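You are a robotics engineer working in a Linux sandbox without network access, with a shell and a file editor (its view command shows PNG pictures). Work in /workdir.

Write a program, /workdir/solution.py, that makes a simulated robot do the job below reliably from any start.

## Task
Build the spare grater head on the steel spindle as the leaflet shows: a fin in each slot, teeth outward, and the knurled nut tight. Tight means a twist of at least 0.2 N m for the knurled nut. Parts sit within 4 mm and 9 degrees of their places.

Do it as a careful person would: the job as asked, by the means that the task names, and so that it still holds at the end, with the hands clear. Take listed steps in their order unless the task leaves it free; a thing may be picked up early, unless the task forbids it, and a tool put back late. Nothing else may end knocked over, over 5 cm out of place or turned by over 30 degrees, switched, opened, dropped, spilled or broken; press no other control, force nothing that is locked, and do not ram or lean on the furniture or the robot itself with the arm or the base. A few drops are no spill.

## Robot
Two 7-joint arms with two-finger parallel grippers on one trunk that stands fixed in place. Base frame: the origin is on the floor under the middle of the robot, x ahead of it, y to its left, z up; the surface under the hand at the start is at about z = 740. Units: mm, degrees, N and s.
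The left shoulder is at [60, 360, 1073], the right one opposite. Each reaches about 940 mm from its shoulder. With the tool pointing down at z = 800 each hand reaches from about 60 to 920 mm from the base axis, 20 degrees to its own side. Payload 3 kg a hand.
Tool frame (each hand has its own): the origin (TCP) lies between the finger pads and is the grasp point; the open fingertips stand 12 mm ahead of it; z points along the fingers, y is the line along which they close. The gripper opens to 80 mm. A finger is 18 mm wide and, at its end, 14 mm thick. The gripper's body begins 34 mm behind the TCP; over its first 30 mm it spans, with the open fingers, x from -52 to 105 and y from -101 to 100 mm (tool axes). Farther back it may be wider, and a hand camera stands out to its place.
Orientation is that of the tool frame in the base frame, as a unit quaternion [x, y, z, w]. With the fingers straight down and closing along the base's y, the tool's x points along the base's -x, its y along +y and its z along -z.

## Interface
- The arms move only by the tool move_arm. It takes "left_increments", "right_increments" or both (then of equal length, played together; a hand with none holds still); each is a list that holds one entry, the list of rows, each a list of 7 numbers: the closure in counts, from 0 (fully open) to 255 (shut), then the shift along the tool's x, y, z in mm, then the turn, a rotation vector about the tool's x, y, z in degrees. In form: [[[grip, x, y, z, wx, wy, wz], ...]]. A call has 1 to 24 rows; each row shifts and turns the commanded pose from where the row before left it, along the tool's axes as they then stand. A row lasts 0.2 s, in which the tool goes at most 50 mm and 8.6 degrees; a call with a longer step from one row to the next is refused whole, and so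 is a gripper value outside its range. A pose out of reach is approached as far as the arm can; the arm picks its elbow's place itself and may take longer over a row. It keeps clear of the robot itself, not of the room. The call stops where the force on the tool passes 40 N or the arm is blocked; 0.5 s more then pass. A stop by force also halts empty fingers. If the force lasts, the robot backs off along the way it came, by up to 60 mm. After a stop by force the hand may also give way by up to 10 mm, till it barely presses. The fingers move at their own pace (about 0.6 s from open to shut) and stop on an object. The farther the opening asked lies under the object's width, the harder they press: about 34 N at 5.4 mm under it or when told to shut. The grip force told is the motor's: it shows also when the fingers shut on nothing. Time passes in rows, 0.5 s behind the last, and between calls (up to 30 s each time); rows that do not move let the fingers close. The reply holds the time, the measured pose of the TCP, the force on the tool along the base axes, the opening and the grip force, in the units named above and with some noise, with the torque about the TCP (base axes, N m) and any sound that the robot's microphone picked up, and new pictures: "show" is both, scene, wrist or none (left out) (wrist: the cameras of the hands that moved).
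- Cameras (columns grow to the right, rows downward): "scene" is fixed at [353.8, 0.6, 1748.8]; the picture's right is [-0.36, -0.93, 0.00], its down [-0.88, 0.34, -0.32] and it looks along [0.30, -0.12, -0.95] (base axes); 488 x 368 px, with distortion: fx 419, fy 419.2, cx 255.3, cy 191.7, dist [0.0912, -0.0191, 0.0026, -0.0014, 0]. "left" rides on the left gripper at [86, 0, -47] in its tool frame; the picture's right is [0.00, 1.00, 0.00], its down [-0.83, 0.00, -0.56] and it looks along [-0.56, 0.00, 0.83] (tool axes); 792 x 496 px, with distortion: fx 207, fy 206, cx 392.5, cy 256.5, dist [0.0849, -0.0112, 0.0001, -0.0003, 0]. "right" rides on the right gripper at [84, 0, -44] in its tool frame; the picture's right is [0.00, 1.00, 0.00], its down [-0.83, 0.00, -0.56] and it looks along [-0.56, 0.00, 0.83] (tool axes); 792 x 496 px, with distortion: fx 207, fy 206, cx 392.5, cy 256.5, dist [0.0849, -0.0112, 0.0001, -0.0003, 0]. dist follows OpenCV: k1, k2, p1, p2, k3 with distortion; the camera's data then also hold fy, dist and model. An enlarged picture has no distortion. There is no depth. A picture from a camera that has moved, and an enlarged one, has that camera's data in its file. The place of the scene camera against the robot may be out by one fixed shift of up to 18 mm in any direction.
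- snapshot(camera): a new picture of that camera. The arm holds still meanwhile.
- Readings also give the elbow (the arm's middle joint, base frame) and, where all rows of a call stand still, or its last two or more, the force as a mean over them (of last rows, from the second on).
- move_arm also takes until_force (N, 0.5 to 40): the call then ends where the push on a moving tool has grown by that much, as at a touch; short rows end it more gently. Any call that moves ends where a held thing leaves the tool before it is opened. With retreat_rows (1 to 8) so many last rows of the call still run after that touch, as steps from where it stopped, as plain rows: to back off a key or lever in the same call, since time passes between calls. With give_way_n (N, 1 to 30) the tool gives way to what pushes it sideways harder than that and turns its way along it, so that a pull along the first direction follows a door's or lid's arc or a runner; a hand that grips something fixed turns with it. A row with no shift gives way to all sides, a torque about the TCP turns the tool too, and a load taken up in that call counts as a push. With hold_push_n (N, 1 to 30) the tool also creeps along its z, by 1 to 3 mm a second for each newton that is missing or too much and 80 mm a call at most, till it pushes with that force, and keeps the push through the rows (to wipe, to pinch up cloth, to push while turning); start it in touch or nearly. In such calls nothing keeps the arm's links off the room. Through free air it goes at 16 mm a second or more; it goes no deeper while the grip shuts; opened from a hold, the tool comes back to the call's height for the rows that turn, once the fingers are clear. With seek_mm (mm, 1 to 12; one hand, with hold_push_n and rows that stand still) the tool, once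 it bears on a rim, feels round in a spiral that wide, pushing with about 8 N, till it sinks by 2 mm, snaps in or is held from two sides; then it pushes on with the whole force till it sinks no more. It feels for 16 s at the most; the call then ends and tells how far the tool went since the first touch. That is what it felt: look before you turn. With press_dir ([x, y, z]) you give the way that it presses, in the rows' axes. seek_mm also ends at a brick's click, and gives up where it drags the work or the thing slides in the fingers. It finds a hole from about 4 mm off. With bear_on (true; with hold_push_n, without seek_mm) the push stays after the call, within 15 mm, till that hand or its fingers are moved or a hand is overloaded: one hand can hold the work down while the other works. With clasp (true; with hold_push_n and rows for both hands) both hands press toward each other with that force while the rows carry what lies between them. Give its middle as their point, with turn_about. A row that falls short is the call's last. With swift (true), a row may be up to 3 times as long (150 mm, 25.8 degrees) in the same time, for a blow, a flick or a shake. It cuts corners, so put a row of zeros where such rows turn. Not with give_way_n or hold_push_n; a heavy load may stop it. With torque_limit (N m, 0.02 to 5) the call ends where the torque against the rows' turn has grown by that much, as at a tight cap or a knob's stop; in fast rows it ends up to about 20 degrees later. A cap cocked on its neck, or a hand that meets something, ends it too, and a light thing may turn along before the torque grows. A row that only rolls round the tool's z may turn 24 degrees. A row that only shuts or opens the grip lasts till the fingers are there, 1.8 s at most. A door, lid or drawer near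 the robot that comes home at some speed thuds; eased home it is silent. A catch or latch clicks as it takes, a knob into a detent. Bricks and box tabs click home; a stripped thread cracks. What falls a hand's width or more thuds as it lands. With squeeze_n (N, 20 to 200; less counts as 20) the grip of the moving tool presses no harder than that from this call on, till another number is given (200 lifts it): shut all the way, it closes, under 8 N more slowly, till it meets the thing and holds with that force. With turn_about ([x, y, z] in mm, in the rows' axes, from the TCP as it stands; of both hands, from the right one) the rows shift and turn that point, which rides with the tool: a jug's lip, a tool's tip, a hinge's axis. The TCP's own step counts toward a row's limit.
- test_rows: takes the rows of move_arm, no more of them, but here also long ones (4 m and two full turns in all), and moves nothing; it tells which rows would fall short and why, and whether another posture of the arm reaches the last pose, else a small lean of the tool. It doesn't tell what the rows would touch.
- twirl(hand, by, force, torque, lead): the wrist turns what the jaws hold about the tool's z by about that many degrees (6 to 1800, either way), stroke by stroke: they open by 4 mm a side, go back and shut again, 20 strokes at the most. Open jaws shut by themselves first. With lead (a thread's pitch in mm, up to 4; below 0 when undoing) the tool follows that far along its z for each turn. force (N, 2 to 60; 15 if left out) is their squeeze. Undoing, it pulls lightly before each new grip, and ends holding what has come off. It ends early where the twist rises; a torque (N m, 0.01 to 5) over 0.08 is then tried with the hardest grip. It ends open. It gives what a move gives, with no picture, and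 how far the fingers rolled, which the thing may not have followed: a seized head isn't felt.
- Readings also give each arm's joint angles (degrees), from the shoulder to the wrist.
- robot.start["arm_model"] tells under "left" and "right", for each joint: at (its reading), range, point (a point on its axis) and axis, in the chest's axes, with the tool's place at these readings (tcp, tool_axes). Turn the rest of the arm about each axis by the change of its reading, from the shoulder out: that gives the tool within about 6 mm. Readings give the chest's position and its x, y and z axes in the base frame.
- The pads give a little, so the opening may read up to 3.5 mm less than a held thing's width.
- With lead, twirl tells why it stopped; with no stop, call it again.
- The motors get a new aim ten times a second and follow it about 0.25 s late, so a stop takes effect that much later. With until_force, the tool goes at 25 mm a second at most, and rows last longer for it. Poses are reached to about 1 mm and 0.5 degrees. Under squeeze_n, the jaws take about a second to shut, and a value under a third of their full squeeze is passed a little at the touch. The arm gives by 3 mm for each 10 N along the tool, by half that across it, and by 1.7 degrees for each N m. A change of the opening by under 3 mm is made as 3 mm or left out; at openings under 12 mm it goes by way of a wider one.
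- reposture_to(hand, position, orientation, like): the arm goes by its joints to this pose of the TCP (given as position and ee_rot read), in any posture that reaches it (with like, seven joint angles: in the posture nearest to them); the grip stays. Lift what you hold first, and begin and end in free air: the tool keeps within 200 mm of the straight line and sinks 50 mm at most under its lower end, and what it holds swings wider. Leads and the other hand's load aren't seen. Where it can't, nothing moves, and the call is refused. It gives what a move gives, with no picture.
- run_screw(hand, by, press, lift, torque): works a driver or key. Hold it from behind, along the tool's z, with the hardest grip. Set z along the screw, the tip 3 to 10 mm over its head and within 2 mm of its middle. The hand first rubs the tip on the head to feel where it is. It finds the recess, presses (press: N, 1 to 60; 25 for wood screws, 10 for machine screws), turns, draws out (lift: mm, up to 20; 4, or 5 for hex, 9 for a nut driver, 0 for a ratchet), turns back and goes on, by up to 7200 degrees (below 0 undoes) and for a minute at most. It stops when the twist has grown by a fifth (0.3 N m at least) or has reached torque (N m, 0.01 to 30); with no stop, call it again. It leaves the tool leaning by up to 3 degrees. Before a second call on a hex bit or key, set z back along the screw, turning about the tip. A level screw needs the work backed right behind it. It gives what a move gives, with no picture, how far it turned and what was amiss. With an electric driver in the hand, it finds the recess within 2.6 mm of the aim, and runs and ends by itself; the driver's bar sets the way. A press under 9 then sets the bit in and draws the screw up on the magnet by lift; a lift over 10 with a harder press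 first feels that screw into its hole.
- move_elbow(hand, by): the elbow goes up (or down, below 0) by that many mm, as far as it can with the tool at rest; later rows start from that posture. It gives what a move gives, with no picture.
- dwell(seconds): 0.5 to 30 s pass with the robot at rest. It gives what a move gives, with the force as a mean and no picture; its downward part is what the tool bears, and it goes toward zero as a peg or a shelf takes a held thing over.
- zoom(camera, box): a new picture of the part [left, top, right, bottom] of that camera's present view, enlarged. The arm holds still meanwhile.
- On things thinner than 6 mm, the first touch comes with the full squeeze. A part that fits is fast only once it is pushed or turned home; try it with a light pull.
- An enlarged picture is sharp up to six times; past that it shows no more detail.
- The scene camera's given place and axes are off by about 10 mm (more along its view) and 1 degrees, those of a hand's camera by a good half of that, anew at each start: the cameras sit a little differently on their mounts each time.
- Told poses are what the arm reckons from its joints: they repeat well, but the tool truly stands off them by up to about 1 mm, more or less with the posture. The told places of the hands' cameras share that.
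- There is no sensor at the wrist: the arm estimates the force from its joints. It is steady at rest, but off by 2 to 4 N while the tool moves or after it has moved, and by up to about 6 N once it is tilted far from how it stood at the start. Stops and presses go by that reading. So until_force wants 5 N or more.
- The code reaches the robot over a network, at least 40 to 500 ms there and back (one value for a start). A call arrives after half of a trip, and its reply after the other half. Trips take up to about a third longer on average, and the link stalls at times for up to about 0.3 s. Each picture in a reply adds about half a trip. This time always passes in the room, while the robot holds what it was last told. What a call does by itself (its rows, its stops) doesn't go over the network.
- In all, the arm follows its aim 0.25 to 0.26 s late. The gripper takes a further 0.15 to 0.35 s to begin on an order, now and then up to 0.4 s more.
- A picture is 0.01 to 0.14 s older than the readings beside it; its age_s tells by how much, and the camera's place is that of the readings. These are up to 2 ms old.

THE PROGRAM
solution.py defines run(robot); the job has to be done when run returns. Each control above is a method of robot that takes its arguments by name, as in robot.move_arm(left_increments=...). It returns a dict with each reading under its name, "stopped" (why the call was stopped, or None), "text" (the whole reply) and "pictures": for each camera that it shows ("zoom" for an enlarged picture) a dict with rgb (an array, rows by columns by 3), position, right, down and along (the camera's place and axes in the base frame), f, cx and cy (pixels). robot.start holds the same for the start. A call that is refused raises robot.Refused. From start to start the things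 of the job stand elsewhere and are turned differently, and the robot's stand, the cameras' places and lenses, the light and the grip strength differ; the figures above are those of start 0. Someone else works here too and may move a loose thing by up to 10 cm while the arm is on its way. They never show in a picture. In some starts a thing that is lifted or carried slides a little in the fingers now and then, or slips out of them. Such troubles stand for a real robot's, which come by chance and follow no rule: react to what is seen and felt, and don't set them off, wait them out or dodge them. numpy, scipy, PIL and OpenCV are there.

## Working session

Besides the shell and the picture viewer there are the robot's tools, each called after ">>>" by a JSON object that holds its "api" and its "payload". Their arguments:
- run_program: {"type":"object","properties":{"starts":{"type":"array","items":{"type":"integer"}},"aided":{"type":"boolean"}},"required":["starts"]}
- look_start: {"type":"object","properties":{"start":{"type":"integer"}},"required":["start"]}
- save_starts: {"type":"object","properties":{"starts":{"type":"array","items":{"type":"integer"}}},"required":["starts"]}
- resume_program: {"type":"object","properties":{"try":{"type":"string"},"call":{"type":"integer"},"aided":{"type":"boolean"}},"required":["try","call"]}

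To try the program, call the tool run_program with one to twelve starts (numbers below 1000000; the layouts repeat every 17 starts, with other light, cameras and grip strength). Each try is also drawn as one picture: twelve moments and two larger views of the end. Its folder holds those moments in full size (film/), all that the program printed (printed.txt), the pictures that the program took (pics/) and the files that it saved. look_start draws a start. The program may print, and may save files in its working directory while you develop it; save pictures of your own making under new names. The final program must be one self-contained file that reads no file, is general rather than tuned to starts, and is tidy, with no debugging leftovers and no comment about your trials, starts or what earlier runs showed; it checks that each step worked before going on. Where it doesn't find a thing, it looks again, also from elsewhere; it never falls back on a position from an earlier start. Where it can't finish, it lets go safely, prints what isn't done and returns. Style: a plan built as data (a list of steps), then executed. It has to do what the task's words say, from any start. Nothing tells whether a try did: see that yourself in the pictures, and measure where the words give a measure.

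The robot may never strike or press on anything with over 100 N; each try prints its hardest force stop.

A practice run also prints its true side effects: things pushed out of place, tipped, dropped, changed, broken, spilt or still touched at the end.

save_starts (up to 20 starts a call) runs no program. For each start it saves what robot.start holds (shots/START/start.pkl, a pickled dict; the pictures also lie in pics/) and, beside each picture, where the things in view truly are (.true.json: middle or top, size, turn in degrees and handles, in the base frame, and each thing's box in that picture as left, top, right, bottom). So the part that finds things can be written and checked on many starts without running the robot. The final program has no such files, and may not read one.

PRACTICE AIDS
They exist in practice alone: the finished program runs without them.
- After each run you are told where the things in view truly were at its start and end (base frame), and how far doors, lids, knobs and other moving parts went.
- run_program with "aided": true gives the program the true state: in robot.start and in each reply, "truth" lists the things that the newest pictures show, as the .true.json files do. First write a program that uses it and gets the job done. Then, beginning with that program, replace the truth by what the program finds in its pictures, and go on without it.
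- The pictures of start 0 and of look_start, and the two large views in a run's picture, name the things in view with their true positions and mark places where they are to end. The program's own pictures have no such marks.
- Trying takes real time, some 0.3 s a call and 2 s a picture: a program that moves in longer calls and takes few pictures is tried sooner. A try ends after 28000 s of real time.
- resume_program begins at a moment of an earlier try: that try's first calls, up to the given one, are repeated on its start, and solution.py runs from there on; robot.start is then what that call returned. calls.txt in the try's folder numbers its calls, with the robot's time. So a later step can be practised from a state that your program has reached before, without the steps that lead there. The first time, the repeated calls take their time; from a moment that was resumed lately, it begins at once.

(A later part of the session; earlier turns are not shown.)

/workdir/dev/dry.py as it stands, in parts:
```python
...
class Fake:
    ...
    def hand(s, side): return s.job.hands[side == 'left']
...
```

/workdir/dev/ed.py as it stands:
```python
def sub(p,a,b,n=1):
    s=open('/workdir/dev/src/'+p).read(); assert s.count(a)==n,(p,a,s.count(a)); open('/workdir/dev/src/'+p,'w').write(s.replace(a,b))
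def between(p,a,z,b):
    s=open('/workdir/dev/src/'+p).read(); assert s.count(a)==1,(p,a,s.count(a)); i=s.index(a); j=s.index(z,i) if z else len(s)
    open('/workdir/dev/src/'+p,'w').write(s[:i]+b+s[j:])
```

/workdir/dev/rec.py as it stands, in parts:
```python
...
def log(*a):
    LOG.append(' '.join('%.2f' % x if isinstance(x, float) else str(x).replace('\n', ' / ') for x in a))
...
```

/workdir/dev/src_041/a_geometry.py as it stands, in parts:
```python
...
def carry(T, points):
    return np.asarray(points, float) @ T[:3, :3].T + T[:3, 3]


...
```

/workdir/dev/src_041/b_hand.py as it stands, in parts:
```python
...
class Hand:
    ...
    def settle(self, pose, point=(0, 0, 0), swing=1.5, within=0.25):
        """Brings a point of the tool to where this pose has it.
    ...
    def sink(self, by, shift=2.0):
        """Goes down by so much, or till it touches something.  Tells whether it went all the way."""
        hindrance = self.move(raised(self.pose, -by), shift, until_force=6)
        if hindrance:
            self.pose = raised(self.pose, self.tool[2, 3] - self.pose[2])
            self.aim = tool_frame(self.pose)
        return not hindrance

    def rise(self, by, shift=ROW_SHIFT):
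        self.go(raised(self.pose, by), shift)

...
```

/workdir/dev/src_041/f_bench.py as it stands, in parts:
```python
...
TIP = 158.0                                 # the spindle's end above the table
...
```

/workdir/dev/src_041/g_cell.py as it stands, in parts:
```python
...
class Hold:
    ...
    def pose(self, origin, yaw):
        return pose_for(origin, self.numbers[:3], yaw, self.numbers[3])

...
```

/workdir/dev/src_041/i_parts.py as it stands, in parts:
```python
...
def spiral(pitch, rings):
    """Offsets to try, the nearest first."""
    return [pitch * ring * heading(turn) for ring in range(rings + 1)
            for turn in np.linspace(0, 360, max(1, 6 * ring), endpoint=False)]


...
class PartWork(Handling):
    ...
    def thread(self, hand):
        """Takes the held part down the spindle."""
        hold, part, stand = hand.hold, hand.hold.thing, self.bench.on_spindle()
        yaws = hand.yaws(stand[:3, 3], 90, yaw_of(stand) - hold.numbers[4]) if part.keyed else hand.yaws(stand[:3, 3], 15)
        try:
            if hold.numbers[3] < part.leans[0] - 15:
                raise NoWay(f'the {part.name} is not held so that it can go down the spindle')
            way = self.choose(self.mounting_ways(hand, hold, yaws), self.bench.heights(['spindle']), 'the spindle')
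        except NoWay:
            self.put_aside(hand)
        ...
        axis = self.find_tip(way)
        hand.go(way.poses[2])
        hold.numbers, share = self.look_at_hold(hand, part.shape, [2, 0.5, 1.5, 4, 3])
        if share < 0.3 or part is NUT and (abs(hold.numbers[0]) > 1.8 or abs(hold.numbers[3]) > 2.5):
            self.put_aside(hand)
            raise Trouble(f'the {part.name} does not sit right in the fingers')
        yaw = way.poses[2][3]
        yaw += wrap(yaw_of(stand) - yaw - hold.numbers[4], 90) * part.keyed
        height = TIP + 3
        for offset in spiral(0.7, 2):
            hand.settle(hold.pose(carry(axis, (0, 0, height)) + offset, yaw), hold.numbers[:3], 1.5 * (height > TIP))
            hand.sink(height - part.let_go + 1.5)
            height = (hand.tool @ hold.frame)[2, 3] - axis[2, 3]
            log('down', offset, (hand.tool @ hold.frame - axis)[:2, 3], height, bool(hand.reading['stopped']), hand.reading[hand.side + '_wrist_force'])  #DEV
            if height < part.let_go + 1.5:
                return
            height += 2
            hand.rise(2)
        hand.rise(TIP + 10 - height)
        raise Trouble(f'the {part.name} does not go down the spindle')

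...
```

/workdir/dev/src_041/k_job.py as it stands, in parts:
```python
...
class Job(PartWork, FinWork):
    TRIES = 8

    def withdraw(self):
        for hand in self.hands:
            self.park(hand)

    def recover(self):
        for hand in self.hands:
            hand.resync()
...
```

View /workdir/tmp/m.png

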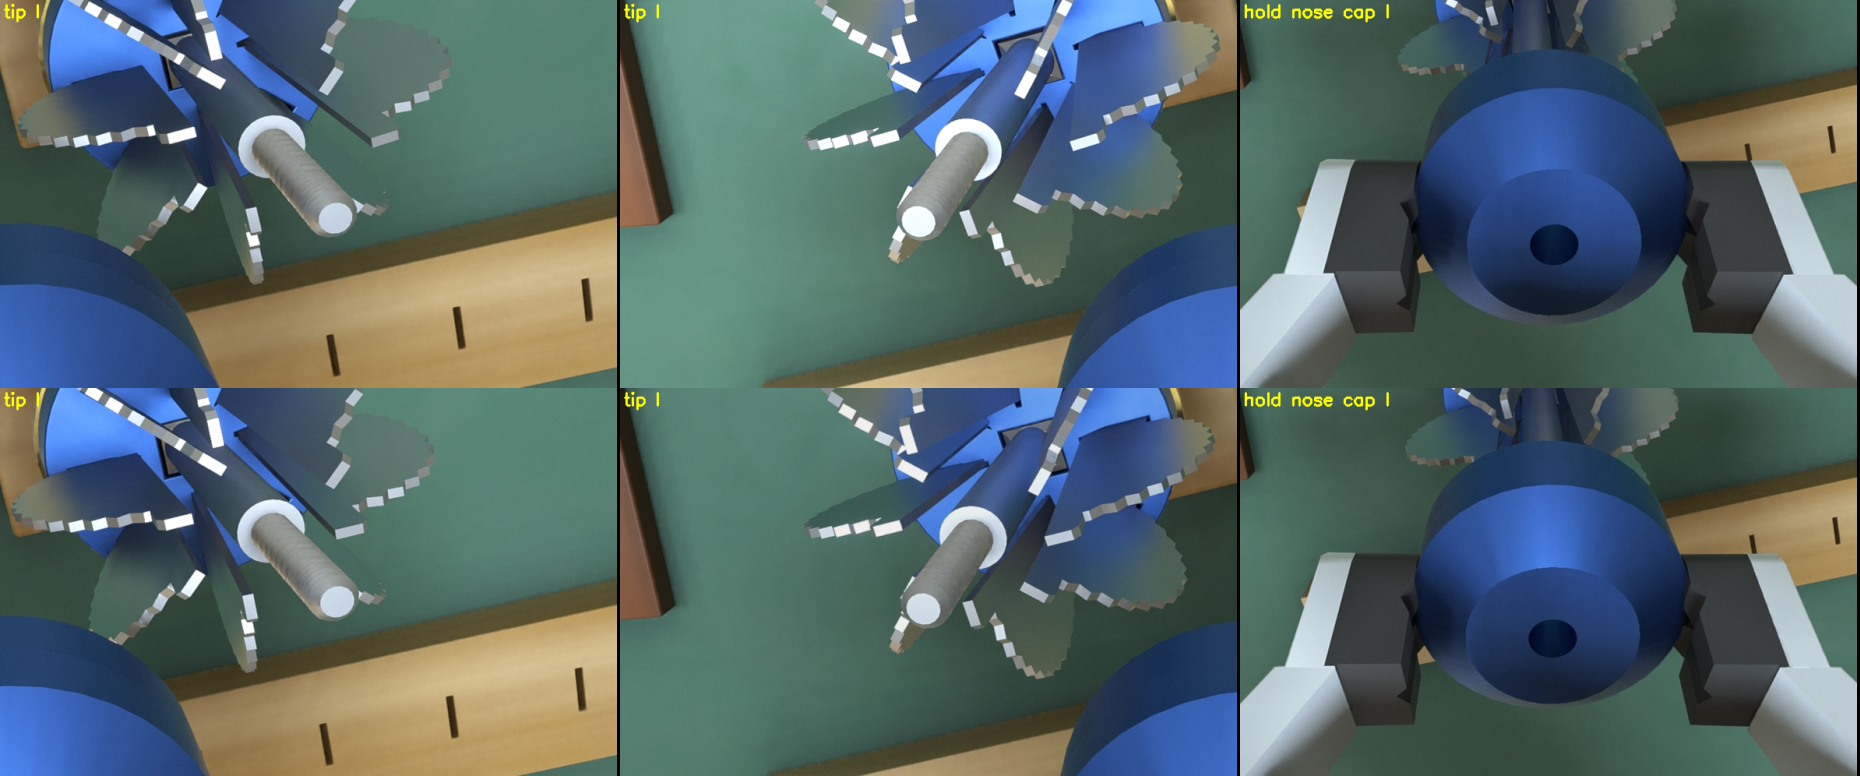

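```bash
cd /workdir/dev; export OMP_NUM_THREADS=1; python3 - <<'E'
from ed import *
between('i_parts.py',"        height = TIP + 3\n        for offset in spiral(0.7, 2):","        hand.rise(TIP + 10 - height)",'''        height, offsets = TIP + 3, spiral(0.7, 3)
        while offsets:
            offset = offsets.pop(0)
            hand.settle(hold.pose(carry(axis, (0, 0, height)) + offset, yaw), hold.numbers[:3], 1.5 * (height > TIP))
            hand.sink(height - part.let_go + 1.5)
            reached = (hand.tool @ hold.frame)[2, 3] - axis[2, 3]
            log('down', offset, (hand.tool @ hold.frame - axis)[:2, 3], reached, bool(hand.reading['stopped']), hand.reading[hand.side + '_wrist_force'])  #DEV
            if reached < part.let_go + 1.5:
                return
            if reached < height - 15:
                offsets = [offset + aside for aside in spiral(0.7, 2)[1:]]
            height = reached + 2
            hand.rise(2)
''')
sub('i_parts.py','''"""Takes the held part down the spindle."""''','''"""Takes the held part down the spindle.  At each height where it catches, it is tried a little to all sides."""''')
sub('k_job.py',"TRIES = 8","TRIES = 12")
E
cd ..; awk '/== screw/{f=1} f' runs/041_start39/log.txt | grep "^found\|^shut\|^hold\|^down\|^chose the\|^locate\|^twirl" | sed 's/  */ /g' | cut -c1-200; grep -h "^hold" runs/041_start{38,40,43,50}/log.txt | awk '$NF<27 && $NF>24'; grep -h "^twirl" runs/041_start{38,40,43,50}/log.txt | grep -v "call it again" | cut -c1-330 | head -3
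```

```text
chose the knurled nut left [ 432. -80. 755.37 -220. 0. ] clear 10 of 126 strain 0.84
found knurled nut [433.04 -78.59 742.21] 0.00 0.87
shut 26.50 24.40 [ 0.55 0. 15.19 -0.25 -140.23] [432.6 -78.4 757.5] 1043.10
chose the spindle left [685. -45.74 911.55 -30. -0.25] clear 16 of 21 strain 0.92
hold [ 1.36 0.03 0.46 -0.31 -0.17] 0.64 26.50
locate knurled nut [ 420. -302. 740.37] (array([ 421.55, -301.08, 749.51]), 0)
chose the knurled nut right [ 421.55 -301.08 757.01 -100. 0. ] clear 16 of 63 strain 0.99
found knurled nut [ 421.31 -300.22 741.69] -0.00 0.81
shut 25.80 25.10 [ 0.21 0.03 16.01 -0.1 100.23] [ 421.3 -300.4 757.8] 1161.60
chose the spindle right [684.75 -45.43 912.38 30. -0.1 ] clear 16 of 21 strain 0.86
hold [-0.27 -0.08 0.46 -0.11 0.79] 0.67 25.80
down [ 0. 0. -0.] [ 0.53 -0.14] 154.92 False [-1.3, 0.3, 0.6]
twirl [685.1 -45.3 910. ] 40.80 0]] / fingers rolled: 1020.0 / strokes: 7
twirl [685.2 -45.3 908.3] 40.80 0]] / fingers rolled: 900.0 / strokes: 6
twirl [684.9 -45.6 906.8] 40.80 0]] / fingers rolled: 443.0 / strokes: 6 / stopped: the twist at the wrist rose to the torque asked for
hold [ 0.09  0.12  0.01  0.16 -0.06] 0.64 26.20
hold [-0.71 -0.04 -0.14  0.06 -0.15] 0.68 25.80
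hold [-1.4  -0.02  0.14  0.19  0.02] 0.69 26.00
hold [-1.21 -0.09 -0.32  0.25 -0.06] 0.72 25.60
twirl [684.8 -45.2 909.7] 41.30 0]] / fingers rolled: 1020.0 / strokes: 7
twirl [684.7 -44.5 907.5] 41.30 0]] / fingers rolled: 900.0 / strokes: 6
twirl [684.9 -44.6 906.2] 41.60 0]] / fingers rolled: 422.0 / strokes: 6 / stopped: the twist at the wrist rose to the torque asked for
```

```bash
cd /workdir; ls dev dev/src; wc -l dev/src/*; cat dev/build.sh; cat dev/src/k_job.py
```

```text
dev:
base.py
base2.py
build.sh
collect.py
dry.py
ed.py
fit0.py
layouts.py
lib.py
mont.py
p_parts.py
pics.py
rec.py
show.sh
src
src_028
src_034
src_041
sum.py
t1.py
t10.py
t11.py
t12.py
t13.py
t14.py
t15.py
t16.py
t17.py
t18.py
t19.py
t2.py
t20.py
t21.py
t22.py
t23.py
t24.py
t25.py
t26.py
t27.py
t28.py
t29.py
t3.py
t30.py
t31.py
t32.py
t33.py
t34.py
t35.py
t36.py
t37.py
t4.py
t5.py
t6.py
t7.py
t8.py
t9.py
x_drop.py
x_drop2.py
x_elbow.py
x_head.py
x_look.py
x_nut.py
x_parts.py
x_pinch.py
x_ret.py

dev/src:
a_geometry.py
b_hand.py
c_shapes.py
d_fit.py
e_map.py
f_bench.py
g_cell.py
h_look.py
i_parts.py
j_fins.py
k_job.py
   93 dev/src/a_geometry.py
  288 dev/src/b_hand.py
  151 dev/src/c_shapes.py
  115 dev/src/d_fit.py
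  172 dev/src/e_map.py
  173 dev/src/f_bench.py
  150 dev/src/g_cell.py
  202 dev/src/h_look.py
  314 dev/src/i_parts.py
  264 dev/src/j_fins.py
   79 dev/src/k_job.py
 2001 total
#!/bin/bash
cd /workdir
if [ "$1" = final ]; then cat dev/src/*.py | grep -v '#DEV$' > solution.py; else cat dev/src/*.py dev/rec.py > solution.py; fi
python3 -m py_compile solution.py && wc -l solution.py
# ---------------------------------------------------------------- the plan

class Job(PartWork, FinWork):
    TRIES = 12

    def withdraw(self):
        for hand in self.hands:
            self.park(hand)

    def recover(self):
        for hand in self.hands:
            hand.resync()
            log('recover', hand.side, hand.pose, hand.opening, hand.hold is not None)  #DEV
            keep('recover', hand.snapshot())  #DEV
            self.straighten(hand)
        if not self.busy_hand() and self.bench.surveys:
            self.survey()

    def carry_out(self, step):
        """Does a step till its check says that it worked.  Tells whether it did."""
        for attempt in range(self.TRIES):
            self.retrying = attempt > 0
            try:
                if self.retrying:
                    self.recover()
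                    if step.check and not self.busy_hand() and step.check(self, *step.arguments):
                        return True
                step.action(self, *step.arguments)
                if not step.check or step.check(self, *step.arguments):
                    return True
                raise Trouble('the check did not show it done')
            except (Trouble, self.robot.Refused) as trouble:
                print(f'Could not {step.name}: {trouble}.')
                log(f'TROUBLE {step.name}: {trouble}.')  #DEV
        return False

    def give_up(self):
        """Puts down what is held and takes the hands away."""
        for hand in self.hands:
            with suppress(Trouble, self.robot.Refused):
                hand.resync()
                if hand.hold:
                    (self.put_aside if hand.hold.thing in PARTS else self.return_fin)(hand)
            with suppress(Trouble, self.robot.Refused):
                self.straighten(hand)
                self.park(hand)


@dataclass
class Step:
    name: str
    action: object
    check: object = None        # the actions without one raise Trouble where they fail
    arguments: tuple = ()


PLAN = [Step('find the cameras', Job.find_cameras),
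        Step('look over the table', Job.survey),
        Step('find the spindle', Job.find_spindle),
        Step('make room round the knurled nut', Job.make_room, None, (NUT,)),
        Step('make room round the nose cap', Job.make_room, None, (CAP,)),
        Step('put on the brass plate', Job.put_on, Job.is_on, (PLATE,)),
        Step('put on the slotted hub', Job.put_on, Job.is_on, (HUB,)),
        *(Step(f'put a fin in the slot at {angle} degrees', Job.insert_fin, Job.is_filled, (angle,)) for angle in SLOT_ANGLES),
        Step('put on the nose cap', Job.put_on, Job.is_on, (CAP,)),
        Step('put on the red washer', Job.put_on, Job.is_on, (WASHER,)),
        Step('screw the knurled nut tight', Job.screw_on, Job.is_on, (NUT,)),
        Step('take the hands away', Job.withdraw)]


def run(robot):
    job = Job(robot)
    for index, step in enumerate(PLAN):
        log('==', step.name)  #DEV
        if not job.carry_out(step):
            job.give_up()
            print('Not done:', '; '.join(left.name for left in PLAN[index:]))
            return
    print('The grater head is built.')
```

```bash
cd /workdir; cat dev/src/i_parts.py
```

```text
# ---------------------------------------------------------------- the round parts

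def spiral(pitch, rings):
    """Offsets to try, the nearest first."""
    return [pitch * ring * heading(turn) for ring in range(rings + 1)
            for turn in np.linspace(0, 360, max(1, 6 * ring), endpoint=False)]


def level_yaws(hand, place):
    """The yaws at which the fingers shut across a round part's axis."""
    return [yaw for yaw in hand.yaws(place[:3, 3], 5) if abs(place[:3, 2] @ heading(yaw + 90)) < 0.1]


@dataclass
class Grip:
    """A hand and its lean; for a part bound for the spindle, also the ways to put it on."""
    hand: Hand
    lean: float
    onward: list = None


class PartWork(Handling):
    tight = retrying = False

    @staticmethod
    def grasp_pose(part, place, yaw, lean):
        """The fingers' pose round a part, with its middle in line with that of the pads."""
        middle = part.middle(place)
        pose = pose_for(middle, (0, 0, 5), yaw, lean)
        toe = middle[2] - part.shape.height / 2 + part.toe - 5 * np.hypot(*place[:2, 2])
        return raised(pose, toe - carry(tool_frame(pose), finger_points(0, 0))[:, 2].min())

    def mounting_ways(self, hand, hold, yaws):
        """Two places to see the spindle's end from, then above it and down on it."""
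        part = hold.thing
        for yaw in yaws:
            above, down = (hold.pose(self.bench.on_spindle(height)[:3, 3], yaw) for height in (TIP + 4, part.let_go))
            looks = [above + [*(0.7 * above[4] * heading(yaw) + side * heading(yaw + 90) + [0, 0, 12]), 0, 0] for side in (-40, 40)]
            yield Way(hand, [*looks, above, down], finger_points(part.width + 12, part.width))

    def mounting_grips(self, part):
        """The grips with which a part can go on the spindle."""
        heights, grips = self.bench.heights(['spindle', part]), []
        for hand, lean in product(self.hands, part.leans):
            hold = Hold.of(part, tool_frame(self.grasp_pose(part, frame(), 0, lean)), frame(), part.bulk)
            ways = self.mounting_ways(hand, hold, hand.yaws(self.bench.on_spindle()[:3, 3], 5 if part.keyed else 15))
            grips.append(Grip(hand, lean, [way for way in ways if self.clearance(way, heights)]))
        return grips

    def grasp_ways(self, part, place, grips):
        """A keyed part has to be taken so that a way onward brings it square with the spindle,
        and one that lies askew so that the hand can turn it as far as may be toward upright.
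        """
        twist = yaw_of(self.bench.on_spindle()) - yaw_of(place)
        for grip in grips:
            for yaw in level_yaws(grip.hand, place):
                onward = [0] * 2 if grip.onward is None else [
                    way.strain for way in grip.onward if not part.keyed or abs(wrap(way.poses[0][3] - yaw - twist, 90)) < 5]
                if len(onward) > part.keyed and self.bench.fingers_fit(part, yaw):
                    pose = self.grasp_pose(part, place, yaw, grip.lean)
                    upright = Hold.of(part, tool_frame(pose), place, part.bulk).numbers[3]
                    rank = (abs(grip.lean) + 5 * max(0, abs(upright - 10) - 35)
                            + 400 * max(0, min(onward) - 0.93, grip.hand.strain(pose) - 0.93))
                    yield Way(grip.hand, [raised(pose, 90), raised(pose, 35), pose], finger_points(part.width + 14, part.width),
                              rank, sight=part.middle(place))

    @staticmethod
    def recognise(views, part, guess, spread, hunt):
        """Where a part is, and how well it shows there.  One that is guessed to lie level is kept so."""
        tilt = [4 * (abs(guess[2, 2]) < 0.9999)] * 2
        place, _ = measure(views, part.shape, guess, spread + tilt + [0], hunt)
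        if part.keyed:
            place = max((place @ frame(yaw=turn) for turn in range(0, 90, 2)), key=lambda turned: sum(
                Sight(view, part.shape, inverse(view.camera) @ turned).hunt(2)[1] for view in views))
        place, share = measure(views, part.shape, place, [2, 2, 2, *tilt, 2], hunt=0)
        face = carry(place, disc(0.7 * part.shape.radius) + [0, 0, part.shape.height])
        return place, share * (part_colour(views[-1], face) == part.colours[0])

    def look_closely(self, part, way):
        """Measures a part from the first two poses of a way to it."""
        place = self.bench.place_of(part)
        views = self.look_along(way, around(place, part.shape.radius + 10, part.shape.height + 5, -5))
        for view in views: keep('find ' + part.name, view, guess=place)  #DEV
        place, share = self.recognise(views, part, place, [8, 8, 2], hunt=90)
        log('found', part.name, place[:3, 3], yaw_of(place), share)  #DEV
        if share < 0.45:
            raise Trouble(f'the {part.name} is not where it was')
        self.bench.places[part] = place
        return place

    def reach_round(self, part, grips):
        """Brings the open fingers round a part with one of these grips."""
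        for _ in range(4):
            heights = self.bench.heights([part, 'spindle' if self.bench.is_on_spindle(part) else 'props' * part.flat])
            plan = self.choose(self.grasp_ways(part, self.bench.place_of(part), grips), heights, f'the {part.name}')
            hand, room = plan.hand, min(4, self.clearance(plan, heights))
            hand.jaws(part.width + 14)
            for way in self.grasp_ways(part, self.look_closely(part, plan), grips):
                same = way.hand is hand and np.array_equal(way.poses[0][3:], plan.poses[0][3:])
                if same and way.rank < plan.rank + 8 and self.clearance(way, heights) >= room:
                    hand.settle(raised(way.poses[-1], 26), within=0.8)
                    if not hand.sink(26, shift=4):
                        raise Trouble(f'the fingers met something on their way to the {part.name}')
                    return hand
        raise NoWay(f'there is no room round the {part.name}')

    def take(self, part, grips):
        hand = self.reach_round(part, grips)
        self.shut_on(hand, Hold.of(part, hand.tool, self.bench.places[part], part.bulk), part.width - 1.5, 2)
        del self.bench.places[part]
        hand.rise(20, shift=10)
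        return hand

    def put_aside(self, hand):
        part = hand.hold.thing
        self.bench.places[part] = self.set_down(hand, first=[carry(self.bench.place_of('rest'), PEDESTAL)] if part is PLATE else [])

    def drag_part(self, part):
        place = self.bench.places[part]
        bulk = carry(place, part.bulk)
        self.bench.places[part] = frame(self.drag(low_side(bulk) + [0, 0, part.shape.height / 2 + 3], bulk, without=[part])) @ place

    def shift(self, part):
        """Brings a thick part to a free place; by dragging, if there is no room to lift it."""
        try:
            hand = self.busy_hand() or self.take(part, [Grip(hand, lean) for hand in self.hands for lean in range(-35, 56, 5)])
        except NoWay:
            self.drag_part(part)
        else:
            self.put_aside(hand)

    def lies_of(self, part, point):
        """The frames in which a part may lie near a point, each with how much speaks for it."""
        views, (drum, waist) = self.look_at(point), part.shape.drum()
        for tilt in (0, 20, 55, 90):
            axis, _ = best_of(views, drum, [frame(point, turn, tilt) for turn in range(0, 360 if tilt else 1, 15)], 4)
            for pitch in (0, 180):
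                guess = (axis if tilt else frame(axis[:3, 3])) @ frame(pitch=pitch) @ frame((0, 0, -waist))
                place, share = self.recognise(views, part, guess, [2, 2, 2], 8)
                log('  lie', part.name, tilt, part.middle(place), int(np.degrees(np.arccos(np.clip(place[2, 2], -1, 1)))), share)  #DEV
                if share > 0.5 and carry(place, part.bulk)[:, 2].min() > self.bench.table - 3 and (place[2, 2] > 0 or not part.flat):
                    yield place, (share - 0.45) * sum(len(part.shape.edges((inverse(place) @ view.camera)[:3, 3])) for view in views)

    def locate(self, part, points):
        """Finds how a part lies near one of some points.  Tells whether that is upright."""
        for point in points:
            with suppress(Trouble):
                place, _ = max(self.lies_of(part, np.r_[point[:2], self.bench.table + 12]), key=lambda lie: lie[1], default=(None, 0))
                log('locate', part.name, point, None if place is None else (part.middle(place), int(np.degrees(np.arccos(np.clip(place[2, 2], -1, 1))))))  #DEV
                if place is not None:
                    upright = place[2, 2] > 0.992
                    self.bench.places[part] = frame(place[:3, 3], yaw_of(place)) if upright else place
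                    self.bench.map_clutter()
                    return upright
        raise Trouble(f'the {part.name} is not to be seen')

    def set_right(self, part):
        """Looks for a part that may have fallen.  A thick one is turned upright, a little more with each grasp."""
        points = self.bench.haunts(part, self.losses())
        for _ in range(5):
            if self.locate(part, points) or part.flat:
                return
            self.shift(part)
            points = [part.middle(self.bench.places[part])]
        raise Trouble(f'the {part.name} does not come to lie upright')

    def pinch_part(self, part, grips):
        """Lifts a flat part that is off its prop."""
        place = self.bench.places[part]
        under, able = part.middle(place) - [0, 0, part.shape.height / 2], {grip.hand for grip in grips if grip.onward and not grip.lean}
        ways = [self.pinch_way(hand, under + aside * heading(yaw), yaw, part.width, abs(aside) + 10 * (hand not in able))
                for hand in self.hands for yaw in level_yaws(hand, place) for aside in (0, -3, 3)]
        heights = self.bench.heights([part])
        for way in ways:
            way.rank += 2 * heights.lift_needed(carry(tool_frame(way.poses[-1]), way.fingers))[1]
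        try:
            way = self.choose(ways, heights, f'the {part.name}')
        except NoWay:
            self.drag_part(part)
            raise
        way.hand.jaws(part.width + 8)
        seen = self.look_closely(part, way)
        way.poses[-1][:3] += part.middle(seen) - part.middle(place)
        self.pinch(way, part, seen, part.bulk)
        del self.bench.places[part]
        return way.hand

    def make_room(self, part):
        """Shifts a part to a free place if the growing head would keep the hands from it."""
        if not self.busy_hand():
            if self.retrying:
                self.set_right(part)
            heights = self.bench.foreseen(part).heights([part])
            if any(self.clearance(way, heights) >= 6 for way in self.grasp_ways(part, self.bench.place_of(part), self.mounting_grips(part))):
                return
        self.shift(part)

    def fetch(self, part):
        """Picks a part up so that it can go on the spindle; where that takes more room, shifts it first."""
        if self.retrying and not self.bench.is_on_spindle(part):
            self.set_right(part)
        grips = self.mounting_grips(part)
        with suppress(NoWay):
            return self.take(part, grips)
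        if not part.flat:
            self.shift(part)
        elif part is WASHER:
            return self.pinch_part(part, grips)
        else:
            self.put_aside(self.pinch_part(part, grips))
        return self.take(part, grips)

    def look_at_hold(self, hand, shape, spread):
        """Finds how the thing sits in the fingers now."""
        hold = hand.hold
        view = hand.zoom((carry(hand.tool, hold.points)[:, None] + around(frame(), 4, 4, -4)).reshape(-1, 3))
        keep('hold ' + getattr(hold.thing, 'name', 'fin'), view, hold=hold.numbers)  #DEV
        numbers, share = fit(lambda n: [(view, shape, inverse(hand.mount) @ Hold.frame_for(n))], hold.numbers, spread, hunt=40)
        log('hold', numbers - hold.numbers, share, hand.opening)  #DEV
        return numbers, share

    def find_tip(self, way):
        """Measures the spindle's end from the first two poses of a way to it."""
        stand = self.bench.on_spindle()
        views = self.look_along(way, around(stand, 14, TIP + 6, TIP - 35))
        for view in views: keep('tip', view, guess=stand)  #DEV
        lowest = max([TIP - 50] + [part.seat + part.shape.height for part in self.bench.mounted] + [132] * bool(self.bench.filled))
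        axis, share = measure(views, spindle_shape(lowest + 1), stand, [1.5, 1.5, 1, 0, 0, 0])
        log('tip', axis[:3, 3] - stand[:3, 3], share)  #DEV
        if share < 0.3:
            raise Trouble("the spindle's end is not where it was")
        return axis

    def thread(self, hand):
        """Takes the held part down the spindle.  At each height where it catches, it is tried a little to all sides."""
        hold, part, stand = hand.hold, hand.hold.thing, self.bench.on_spindle()
        yaws = hand.yaws(stand[:3, 3], 90, yaw_of(stand) - hold.numbers[4]) if part.keyed else hand.yaws(stand[:3, 3], 15)
        try:
            if hold.numbers[3] < part.leans[0] - 15:
                raise NoWay(f'the {part.name} is not held so that it can go down the spindle')
            way = self.choose(self.mounting_ways(hand, hold, yaws), self.bench.heights(['spindle']), 'the spindle')
        except NoWay:
            self.put_aside(hand)
            raise
        axis = self.find_tip(way)
        hand.go(way.poses[2])
        hold.numbers, share = self.look_at_hold(hand, part.shape, [2, 0.5, 1.5, 4, 3])
        if share < 0.3 or part is NUT and (abs(hold.numbers[0]) > 1.8 or abs(hold.numbers[3]) > 2.5):
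            self.put_aside(hand)
            raise Trouble(f'the {part.name} does not sit right in the fingers')
        yaw = way.poses[2][3]
        yaw += wrap(yaw_of(stand) - yaw - hold.numbers[4], 90) * part.keyed
        height, offsets = TIP + 3, spiral(0.7, 3)
        while offsets:
            offset = offsets.pop(0)
            hand.settle(hold.pose(carry(axis, (0, 0, height)) + offset, yaw), hold.numbers[:3], 1.5 * (height > TIP))
            hand.sink(height - part.let_go + 1.5)
            reached = (hand.tool @ hold.frame)[2, 3] - axis[2, 3]
            log('down', offset, (hand.tool @ hold.frame - axis)[:2, 3], reached, bool(hand.reading['stopped']), hand.reading[hand.side + '_wrist_force'])  #DEV
            if reached < part.let_go + 1.5:
                return
            if reached < height - 15:
                offsets = [offset + aside for aside in spiral(0.7, 2)[1:]]
            height = reached + 2
            hand.rise(2)
        hand.rise(TIP + 10 - height)
        raise Trouble(f'the {part.name} does not go down the spindle')

    def put_on(self, part):
        hand = self.busy_hand() or self.fetch(part)
        self.thread(hand)
        hand.release(part.width + 10)
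        hand.rise(20, shift=10)

    def screw_on(self, part):
        if self.bench.is_on_spindle(part):
            hand = self.reach_round(part, [Grip(hand, 0) for hand in self.hands])
        else:
            hand = self.busy_hand() or self.fetch(part)
            self.thread(hand)
            hand.hold = None
        for _ in range(16):
            hand.reading = self.robot.twirl(hand=hand.side, by=1800, lead=1.0, torque=0.3, force=15)
            log('twirl', hand.tool[:3, 3], hand.opening, hand.reading['text'].split('chest axes')[-1][50:])  #DEV
            self.tight = any(words in hand.reading['text'] for words in ('rose to the torque', 'too hard'))
            if self.tight:
                break
        hand.resync()
        hand.jaws(part.width + 14)
        hand.rise(20, shift=10)

    def is_seated(self, part):
        """Sees whether a part lies on its seat.  Notes its place if it is on the spindle at all."""
        view = self.look_down(part.shape.radius + 12, part.seat + part.shape.height + 8)
        keep('seat ' + part.name, view, guess=self.bench.on_spindle(part.seat))  #DEV
        for height in np.arange(part.seat, min(part.seat + 30, TIP + 1), 5):
            place, share = self.recognise([view], part, self.bench.on_spindle(height), [1, 1, 3], hunt=30)
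            above = place[2, 3] - self.bench.table - part.seat
            log('seat', part.name, place[:3, 3] - self.bench.on_spindle(part.seat)[:3, 3], yaw_of(place), share)  #DEV
            if share > 0.5 and above > -4:
                self.bench.places[part] = place
                return above < 4.5
        return False

    def is_on(self, part):
        if not self.is_seated(part) or part is NUT and not self.tight:
            return False
        place = self.bench.places.pop(part)
        self.bench.mounted.append(part)
        if part is HUB:
            self.bench.hub = place @ frame(yaw=-90 * round(yaw_of(place) / 90))
        return True
```

```bash
cd /workdir; cat dev/src/j_fins.py
```

```text
# ---------------------------------------------------------------- the fins

def lying_fin(middle, yaw, roll, pitch=0.0):
    """A fin with its length along a yaw; at a roll of 0 or 180 it lies flat."""
    return frame(middle, yaw, 90 + pitch) @ frame(yaw=90 + roll) @ frame(-FIN_MIDDLE)


class FinWork(Handling):
    # the tool's yaw less the fin's, and its lean
    GRIPS = ((180, 0), (180, 3), (0, 0), (180, 6), (180, 9), (0, -3), (0, -6), (0, -9), (180, -6))
    OFFSETS = sorted(product(np.arange(-3, 5) * 1.3 + 0.4, (-0.8, 0, 0.8)), key=lambda o: abs(o[0]) + 4 * abs(o[1]))
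    LIES = ((0, 0, 0.8), (0, 0, 14.8), (90, 0, 13), (0, 20, 8), (0, -20, 8), (30, 0, 8), (-30, 0, 8))    # roll, pitch, height
    # a point of the fin, the tool's yaw less that of the fin's length, and the width; only the first allows a hand-over
    PINCHES = ((12.9, 21, 0, 25.8), (12.9, 28, 180, 25.8), (3, 28, 90, 56), (3, 28, -90, 56))
    MEETING = (470.0, 0, 1000)

    @staticmethod
    def fin_ways(hand, place, grip, lifts, opening, **more):
        """The fingers on the outer top of a fin that stands upright."""
        turn, lean = grip
        point = carry(place, (21.5, 0, 41 + abs(lean) / 2))
        for yaw in hand.yaws(point, 360, yaw_of(place) + turn):
            yield Way(hand, [np.r_[point + [0, 0, lift], yaw, lean] for lift in lifts], finger_points(opening, 0), **more)

    def holder_ways(self, hand, grip):
        places = {fin: self.bench.place_of('holder') @ HOLDER_SLOTS[fin] for fin in self.bench.fins}
        return [way for fin, place in places.items() for way in self.fin_ways(
            hand, place, grip, (75, 25, 0), 14, thing=fin, rank=1000 * self.bench.balks[fin] - hand.outward * place[1, 3])]

    def take_fin(self, angle):
        """Takes a fin from the holder so that it can go into this slot of the hub.  Gives no hand if that fin is gone."""
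        heights, slot = self.bench.heights(['fins']), self.bench.hub @ frame(yaw=angle) @ FIN_IN_HUB
        ways = [way for hand in self.hands for rank, grip in enumerate(self.GRIPS)
                if any(self.clearance(way, heights) for way in self.holder_ways(hand, grip))
                for way in self.fin_ways(hand, slot, grip, (50, 0), 8, rank=rank + (hand.side == 'left') / 2, thing=grip)]
        for way in ways:
            way.rank += 1000 * max(0, way.strain - 0.993)
        way = self.choose(ways, self.bench.heights(['spindle']), 'the slot')
        hand, grip = way.hand, way.thing
        way = self.choose(self.holder_ways(hand, grip), heights, 'a fin')
        holder, fin = self.bench.place_of('holder'), way.thing
        hand.jaws(14)
        views = self.look_along(way, carry(holder @ HOLDER_SLOTS[fin], lattice((-22, -35, -4), (36, 35, 58), 200)))
        for view in views: keep('find fin', view, guess=holder, fin=fin)  #DEV
        holder, share = measure(views, Holder(fin), holder, [4, 4, 0.7, 0, 0, 1.5], hunt=50)
        place, fin_share = measure(views, Fin(11), holder @ HOLDER_SLOTS[fin], [0.4, 0.4, 0.2, 0, 0, 0.3], hunt=0)
        log('fin', fin, holder[:3, 3], yaw_of(holder), share, (inverse(holder @ HOLDER_SLOTS[fin]) @ place)[:3, 3], fin_share)  #DEV
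        if fin_share < 0.35 and fin in self.bench.lifted:
            self.bench.fins.remove(fin)
            return None
        self.bench.balks[fin] += 1
        if share < 0.35:
            raise Trouble('the fin holder is not where it was')
        self.bench.places['holder'] = holder
        hand.settle(next(self.fin_ways(hand, place, grip, (23,), 14)).poses[0])
        if not hand.sink(23, shift=4):
            raise Trouble('the fingers met something on their way to a fin')
        self.bench.lifted.add(fin)
        self.shut_on(hand, Hold.of(fin, hand.tool, place, FIN_BULK), 1.5, 0.9)
        self.bench.balks[fin] = 0
        hand.rise(14, shift=5)
        return hand

    @staticmethod
    def over_slot(hand, slot, lift, offset=(0, 0)):
        """The pose that has the held fin so far above its place in a slot."""
        yaw = min(hand.yaws(slot[:3, 3], 360, yaw_of(slot) - hand.hold.numbers[4]), default=None)
        if yaw is None:
            raise NoWay('the wrist does not turn far enough for the slot')
        return hand.hold.pose(carry(slot, (*offset, lift)), yaw)

    def plant_fin(self, hand, base, shape, slot, region):
        """Puts the held fin into a slot of the hub or of the holder.  Gives the frame of that base as it was seen."""
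        hold = hand.hold
        views = self.look_along(Way(hand, [self.over_slot(hand, base @ slot, lift) for lift in (50, 20)], None), region)
        for view in views: keep('base for fin', view, guess=base, slot=slot, hold=hold.numbers)  #DEV
        base, share = measure(views, shape, base, [1.5, 1.5, 0.7, 0, 0, 2], hunt=30)
        log('base', base[:3, 3], yaw_of(base), share)  #DEV
        lift = 17
        for offset in self.OFFSETS:
            hand.settle(self.over_slot(hand, base @ slot, lift, offset), hold.numbers[:3])
            hand.sink(lift + 1, shift=1.5)
            depth = (inverse(base @ slot) @ hand.tool @ hold.frame)[2, 3]
            log('down', np.array(offset), (inverse(base @ slot) @ hand.tool @ hold.frame)[:3, 3], bool(hand.reading['stopped']), hand.reading[hand.side + '_wrist_force'])  #DEV
            if depth < 7:
                hand.release(8)
                hand.rise(25, shift=10)
                return base
            lift = max(depth, 10) + 2
            hand.rise(lift - depth)
        raise Trouble('the fin does not go into its slot')

    def insert_fin(self, angle):
        hand = self.busy_hand()
        while not hand or hand.hold.thing not in self.bench.fins:
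            if hand or not self.bench.fins:
                self.return_fin(hand)
            hand = self.take_fin(angle)
        fin, hub = hand.hold.thing, self.bench.hub
        self.bench.hub = self.plant_fin(hand, hub, HUB_SHAPE, frame(yaw=angle) @ FIN_IN_HUB, around(hub, 29, 15))
        self.bench.fins.remove(fin)

    def is_filled(self, angle):
        """Sees whether a fin stands in a slot: from above, its rim shows as a grey or a sharp stripe on the hub's blue edge."""
        view = self.look_down(44, 100)
        keep('seat fin', view, guess=self.bench.hub, angle=angle)  #DEV
        hub, _ = measure([view], HUB_SHAPE, self.bench.hub, [1.5, 1.5, 0.5, 0, 0, 1.5], hunt=20)
        along, across = np.meshgrid(np.arange(21, 26.6, 0.5), np.arange(-5, 5.1, 0.25), indexing='ij')
        rgb = colours_at(view, carry(hub @ frame(yaw=angle), np.dstack([along, across, np.full(along.shape, 14)])))
        blueness, shade = np.diff(chroma(rgb))[..., 0], np.sqrt(255.0 * rgb[-5:])
        grey = np.median(blueness.min(1)) < 0.4 * np.median(blueness)
        sharp = np.median(np.linalg.norm(shade[:, 4:] - shade[:, :-4], axis=2).max(1)) > 45
        log('seat fin', grey, sharp)  #DEV
        if grey or sharp:
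            self.bench.filled.append(angle)
        return grey or sharp

    # ------------------------------------------------------------ a fin that was dropped

    def fin_near(self, point):
        """The frame of a fin that lies or stands near a point of the table, if there is one."""
        guesses = [lying_fin(point + [0, 0, height], yaw, face + roll, pitch)
                   for roll, pitch, height in self.LIES for face in (0, 180) for yaw in range(0, 360, 8)]
        place, share = best_of(self.look_at(point), Fin(0), guesses)
        log('stray', point, carry(place, FIN_MIDDLE), bearing(place[:3, 2]), 'tilt', np.degrees(np.arccos(abs(place[2, 1]))), share)  #DEV
        return place if share > 0.6 else None

    def find_strays(self):
        """Looks for all fins that are neither in the holder nor in the hub."""
        bench = self.bench
        self.survey()
        for point in bench.news([bench.place_of('holder')[:3, 3], *self.losses()])[:6]:
            with suppress(Trouble):
                place = self.fin_near(point)
                if place is not None and all(np.linalg.norm(place - known) > 8 for known in bench.strays):
                    bench.strays.append(place)
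            if len(bench.strays) + len(bench.filled) == len(SLOT_ANGLES):
                break
        if not bench.strays:
            raise Trouble('a fin is not to be seen')
        bench.map_clutter()

    def pinch_ways(self, place, pinches):
        return [self.pinch_way(hand, carry(place, (u, 0, v)) - [0, 0, 1], yaw, width, rank)
                for rank, (u, v, turn, width) in enumerate(pinches) for hand in self.hands
                for yaw in hand.yaws(place[:3, 3], 360, bearing(place[:3, 2]) + turn)]

    def pinch_room(self, place, heights):
        """The room for the pinch that allows a hand-over."""
        return max((self.clearance(way, heights) for way in self.pinch_ways(place, self.PINCHES[:1])), default=0)

    def draw_out(self, place):
        """Drags a fin so that it ends flat and in the open.  Gives the point where it should be then.

        One that stands is tipped over sideways; one that leans is drawn by its low end, so that its prop stays.
        """
        heights, middle, bulk = self.bench.heights(), carry(place, FIN_MIDDLE), carry(place, FIN_BULK)
        stands, below = abs(place[2, 1]) < 0.7, np.r_[middle[:2], self.bench.table]

        def merit(shift):
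            sideways = abs(place[:3, 1] @ shift) / np.linalg.norm(shift)
            return 5 * self.pinch_room(lying_fin(below + shift, bearing(place[:3, 2]), 0), heights) + 100 * stands * sideways

        shift = self.drag(np.r_[middle[:2], bulk[:, 2].max()] if stands else low_side(bulk) + [0, 0, 3], bulk, merit)
        return below + (15 * shift / np.linalg.norm(shift) if stands else shift)

    def lift_flat_fin(self, place):
        """Pinches a flat fin for a hand-over.  Where there is no room for that, lays it in the open and gives that point."""
        heights = self.bench.heights()
        plan = self.choose(self.pinch_ways(place, self.PINCHES), heights, 'the dropped fin')
        place = lying_fin(carry(place, FIN_MIDDLE), bearing(place[:3, 2]), 180 * (place[2, 1] < 0))
        plan.hand.jaws(plan.thing + 8)
        views = self.look_along(plan, around(frame(carry(place, FIN_MIDDLE)), 36, 0))
        for view in views: keep('flat fin', view, guess=place)  #DEV
        place, share = measure(views, Fin(0), place, [3, 3, 3, 0, 3, 0])
        log('flat fin', carry(place, FIN_MIDDLE), bearing(place[:3, 2]), share, 'pinch', plan.rank)  #DEV
        way = next((way for way in self.pinch_ways(place, self.PINCHES) if way.hand is plan.hand and way.rank == plan.rank), None)
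        if share < 0.4 or not way:
            raise Trouble('the dropped fin is not where it was')
        if not way.rank:
            return self.pinch(way, 'fin', place, FIN_BULK)
        under = frame(carry(place, FIN_MIDDLE) - [0, 0, 1], bearing(place[:3, 2]))
        self.pinch(way, 'flat fin', under, carry(inverse(under) @ place, FIN_BULK))
        return self.set_down(way.hand, lambda there: self.pinch_room(there @ inverse(under) @ place, heights) >= 10)[:3, 3]

    def pinch_stray(self, place):
        for _ in range(5):
            try:
                if abs(place[2, 1]) < 0.98:
                    raise NoWay('the dropped fin does not lie flat')
                point = self.lift_flat_fin(place)
            except NoWay:
                if self.busy_hand():
                    raise
                point = self.draw_out(place)
            if self.busy_hand():
                return self.busy_hand()
            place = self.fin_near(point)
            if place is None:
                break
        raise Trouble('the dropped fin did not come to lie in the open')

    def hand_over(self, giver):
        """The hand that has a fin by its edges holds it upright, and the other takes it by its faces from above."""
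        taker, level = self.other(giver), np.array([*self.MEETING, -90 * giver.outward, 0])
        self.travel(giver, level)
        taker.jaws(24)
        try:
            giver.go(level - [0, 0, 0, 0, 90])
            place = giver.tool @ giver.hold.frame
            view = giver.zoom(around(place, 30, 58))
            keep('offered', view, guess=place)  #DEV
            guess = place  #DEV
            place, share = measure([view], Fin(0), place, [1, 0.5, 3, 3, 3, 1], hunt=40)
            log('offered', (inverse(guess) @ place)[:3].ravel(), share, giver.joints)  #DEV
            if share < 0.35:
                giver.lose()
                raise Trouble('the fin is no longer in the fingertips')
            views, yaw = [], wrap(yaw_of(place), 180)
            for aside, lift in ((45, 75), (45, 35), (0, 35)):
                taker.go(np.r_[carry(place, (21.5, 0, 46 + lift)) + [0, aside * taker.outward, 0], yaw, 0])
                if lift < 50:
                    views.append(taker.zoom(around(place, 30, 60, 25)))
                    keep('taking', views[-1], guess=place)  #DEV
            guess = place  #DEV
            place, share = measure(views, Fin(33), place, [1.5, 1.5, 1.5, 1, 1, 1])
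            log('taking', (inverse(guess) @ place)[:3].ravel(), share)  #DEV
            taker.jaws(12)
            taker.settle(np.r_[carry(place, (21.5, 0, 46)) + [0, 0, 26], wrap(yaw_of(place), 180), 0], within=0.4)
            if not taker.sink(26, shift=3):
                raise Trouble('the fingers met something on their way to the fin')
            self.shut_on(taker, Hold.of('fin', taker.tool, place, FIN_BULK), 1.5, 0.9)
            giver.release(44)
            giver.go(giver.pose + [0, 25 * giver.outward, 0, 0, 0])
        finally:
            for hand, pose in ((taker, raised(taker.pose, self.WAITING[taker.side][2] - taker.pose[2])), (taker, self.WAITING[taker.side]), (giver, level)):
                hand.resync()
                hand.go(pose)
        return taker

    def return_fin(self, hand=None):
        """Brings a fin that was dropped back into the holder."""
        if hand and hand.hold.thing == 'flat fin':
            self.set_down(hand)
        if not self.busy_hand():
            self.find_strays()
            hand = self.pinch_stray(self.bench.strays.pop(0))
        if abs(hand.hold.numbers[3]) > 45:
            hand = self.hand_over(hand)
        holder, ways = self.bench.place_of('holder'), []
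        empty = [fin for fin in range(len(HOLDER_SLOTS)) if fin not in self.bench.fins]
        for fin in empty:
            slot = holder @ HOLDER_SLOTS[fin]
            with suppress(NoWay):
                ways.append(Way(hand, [self.over_slot(hand, slot, lift) for lift in (50, 14)],
                                np.vstack([finger_points(8, 0), hand.hold.points]), abs(slot[1, 3]), fin))
        fin = self.choose(ways, self.bench.heights(), 'the fin holder').thing
        shape = Holder(open_slots=[other for other in empty if other != fin])
        region = carry(holder @ HOLDER_SLOTS[fin], lattice((-22, -48, 0), (36, 48, 10), 200))
        self.bench.places['holder'] = self.plant_fin(hand, holder, shape, HOLDER_SLOTS[fin], region)
        self.bench.fins.append(fin)
        self.bench.lifted.add(fin)
```

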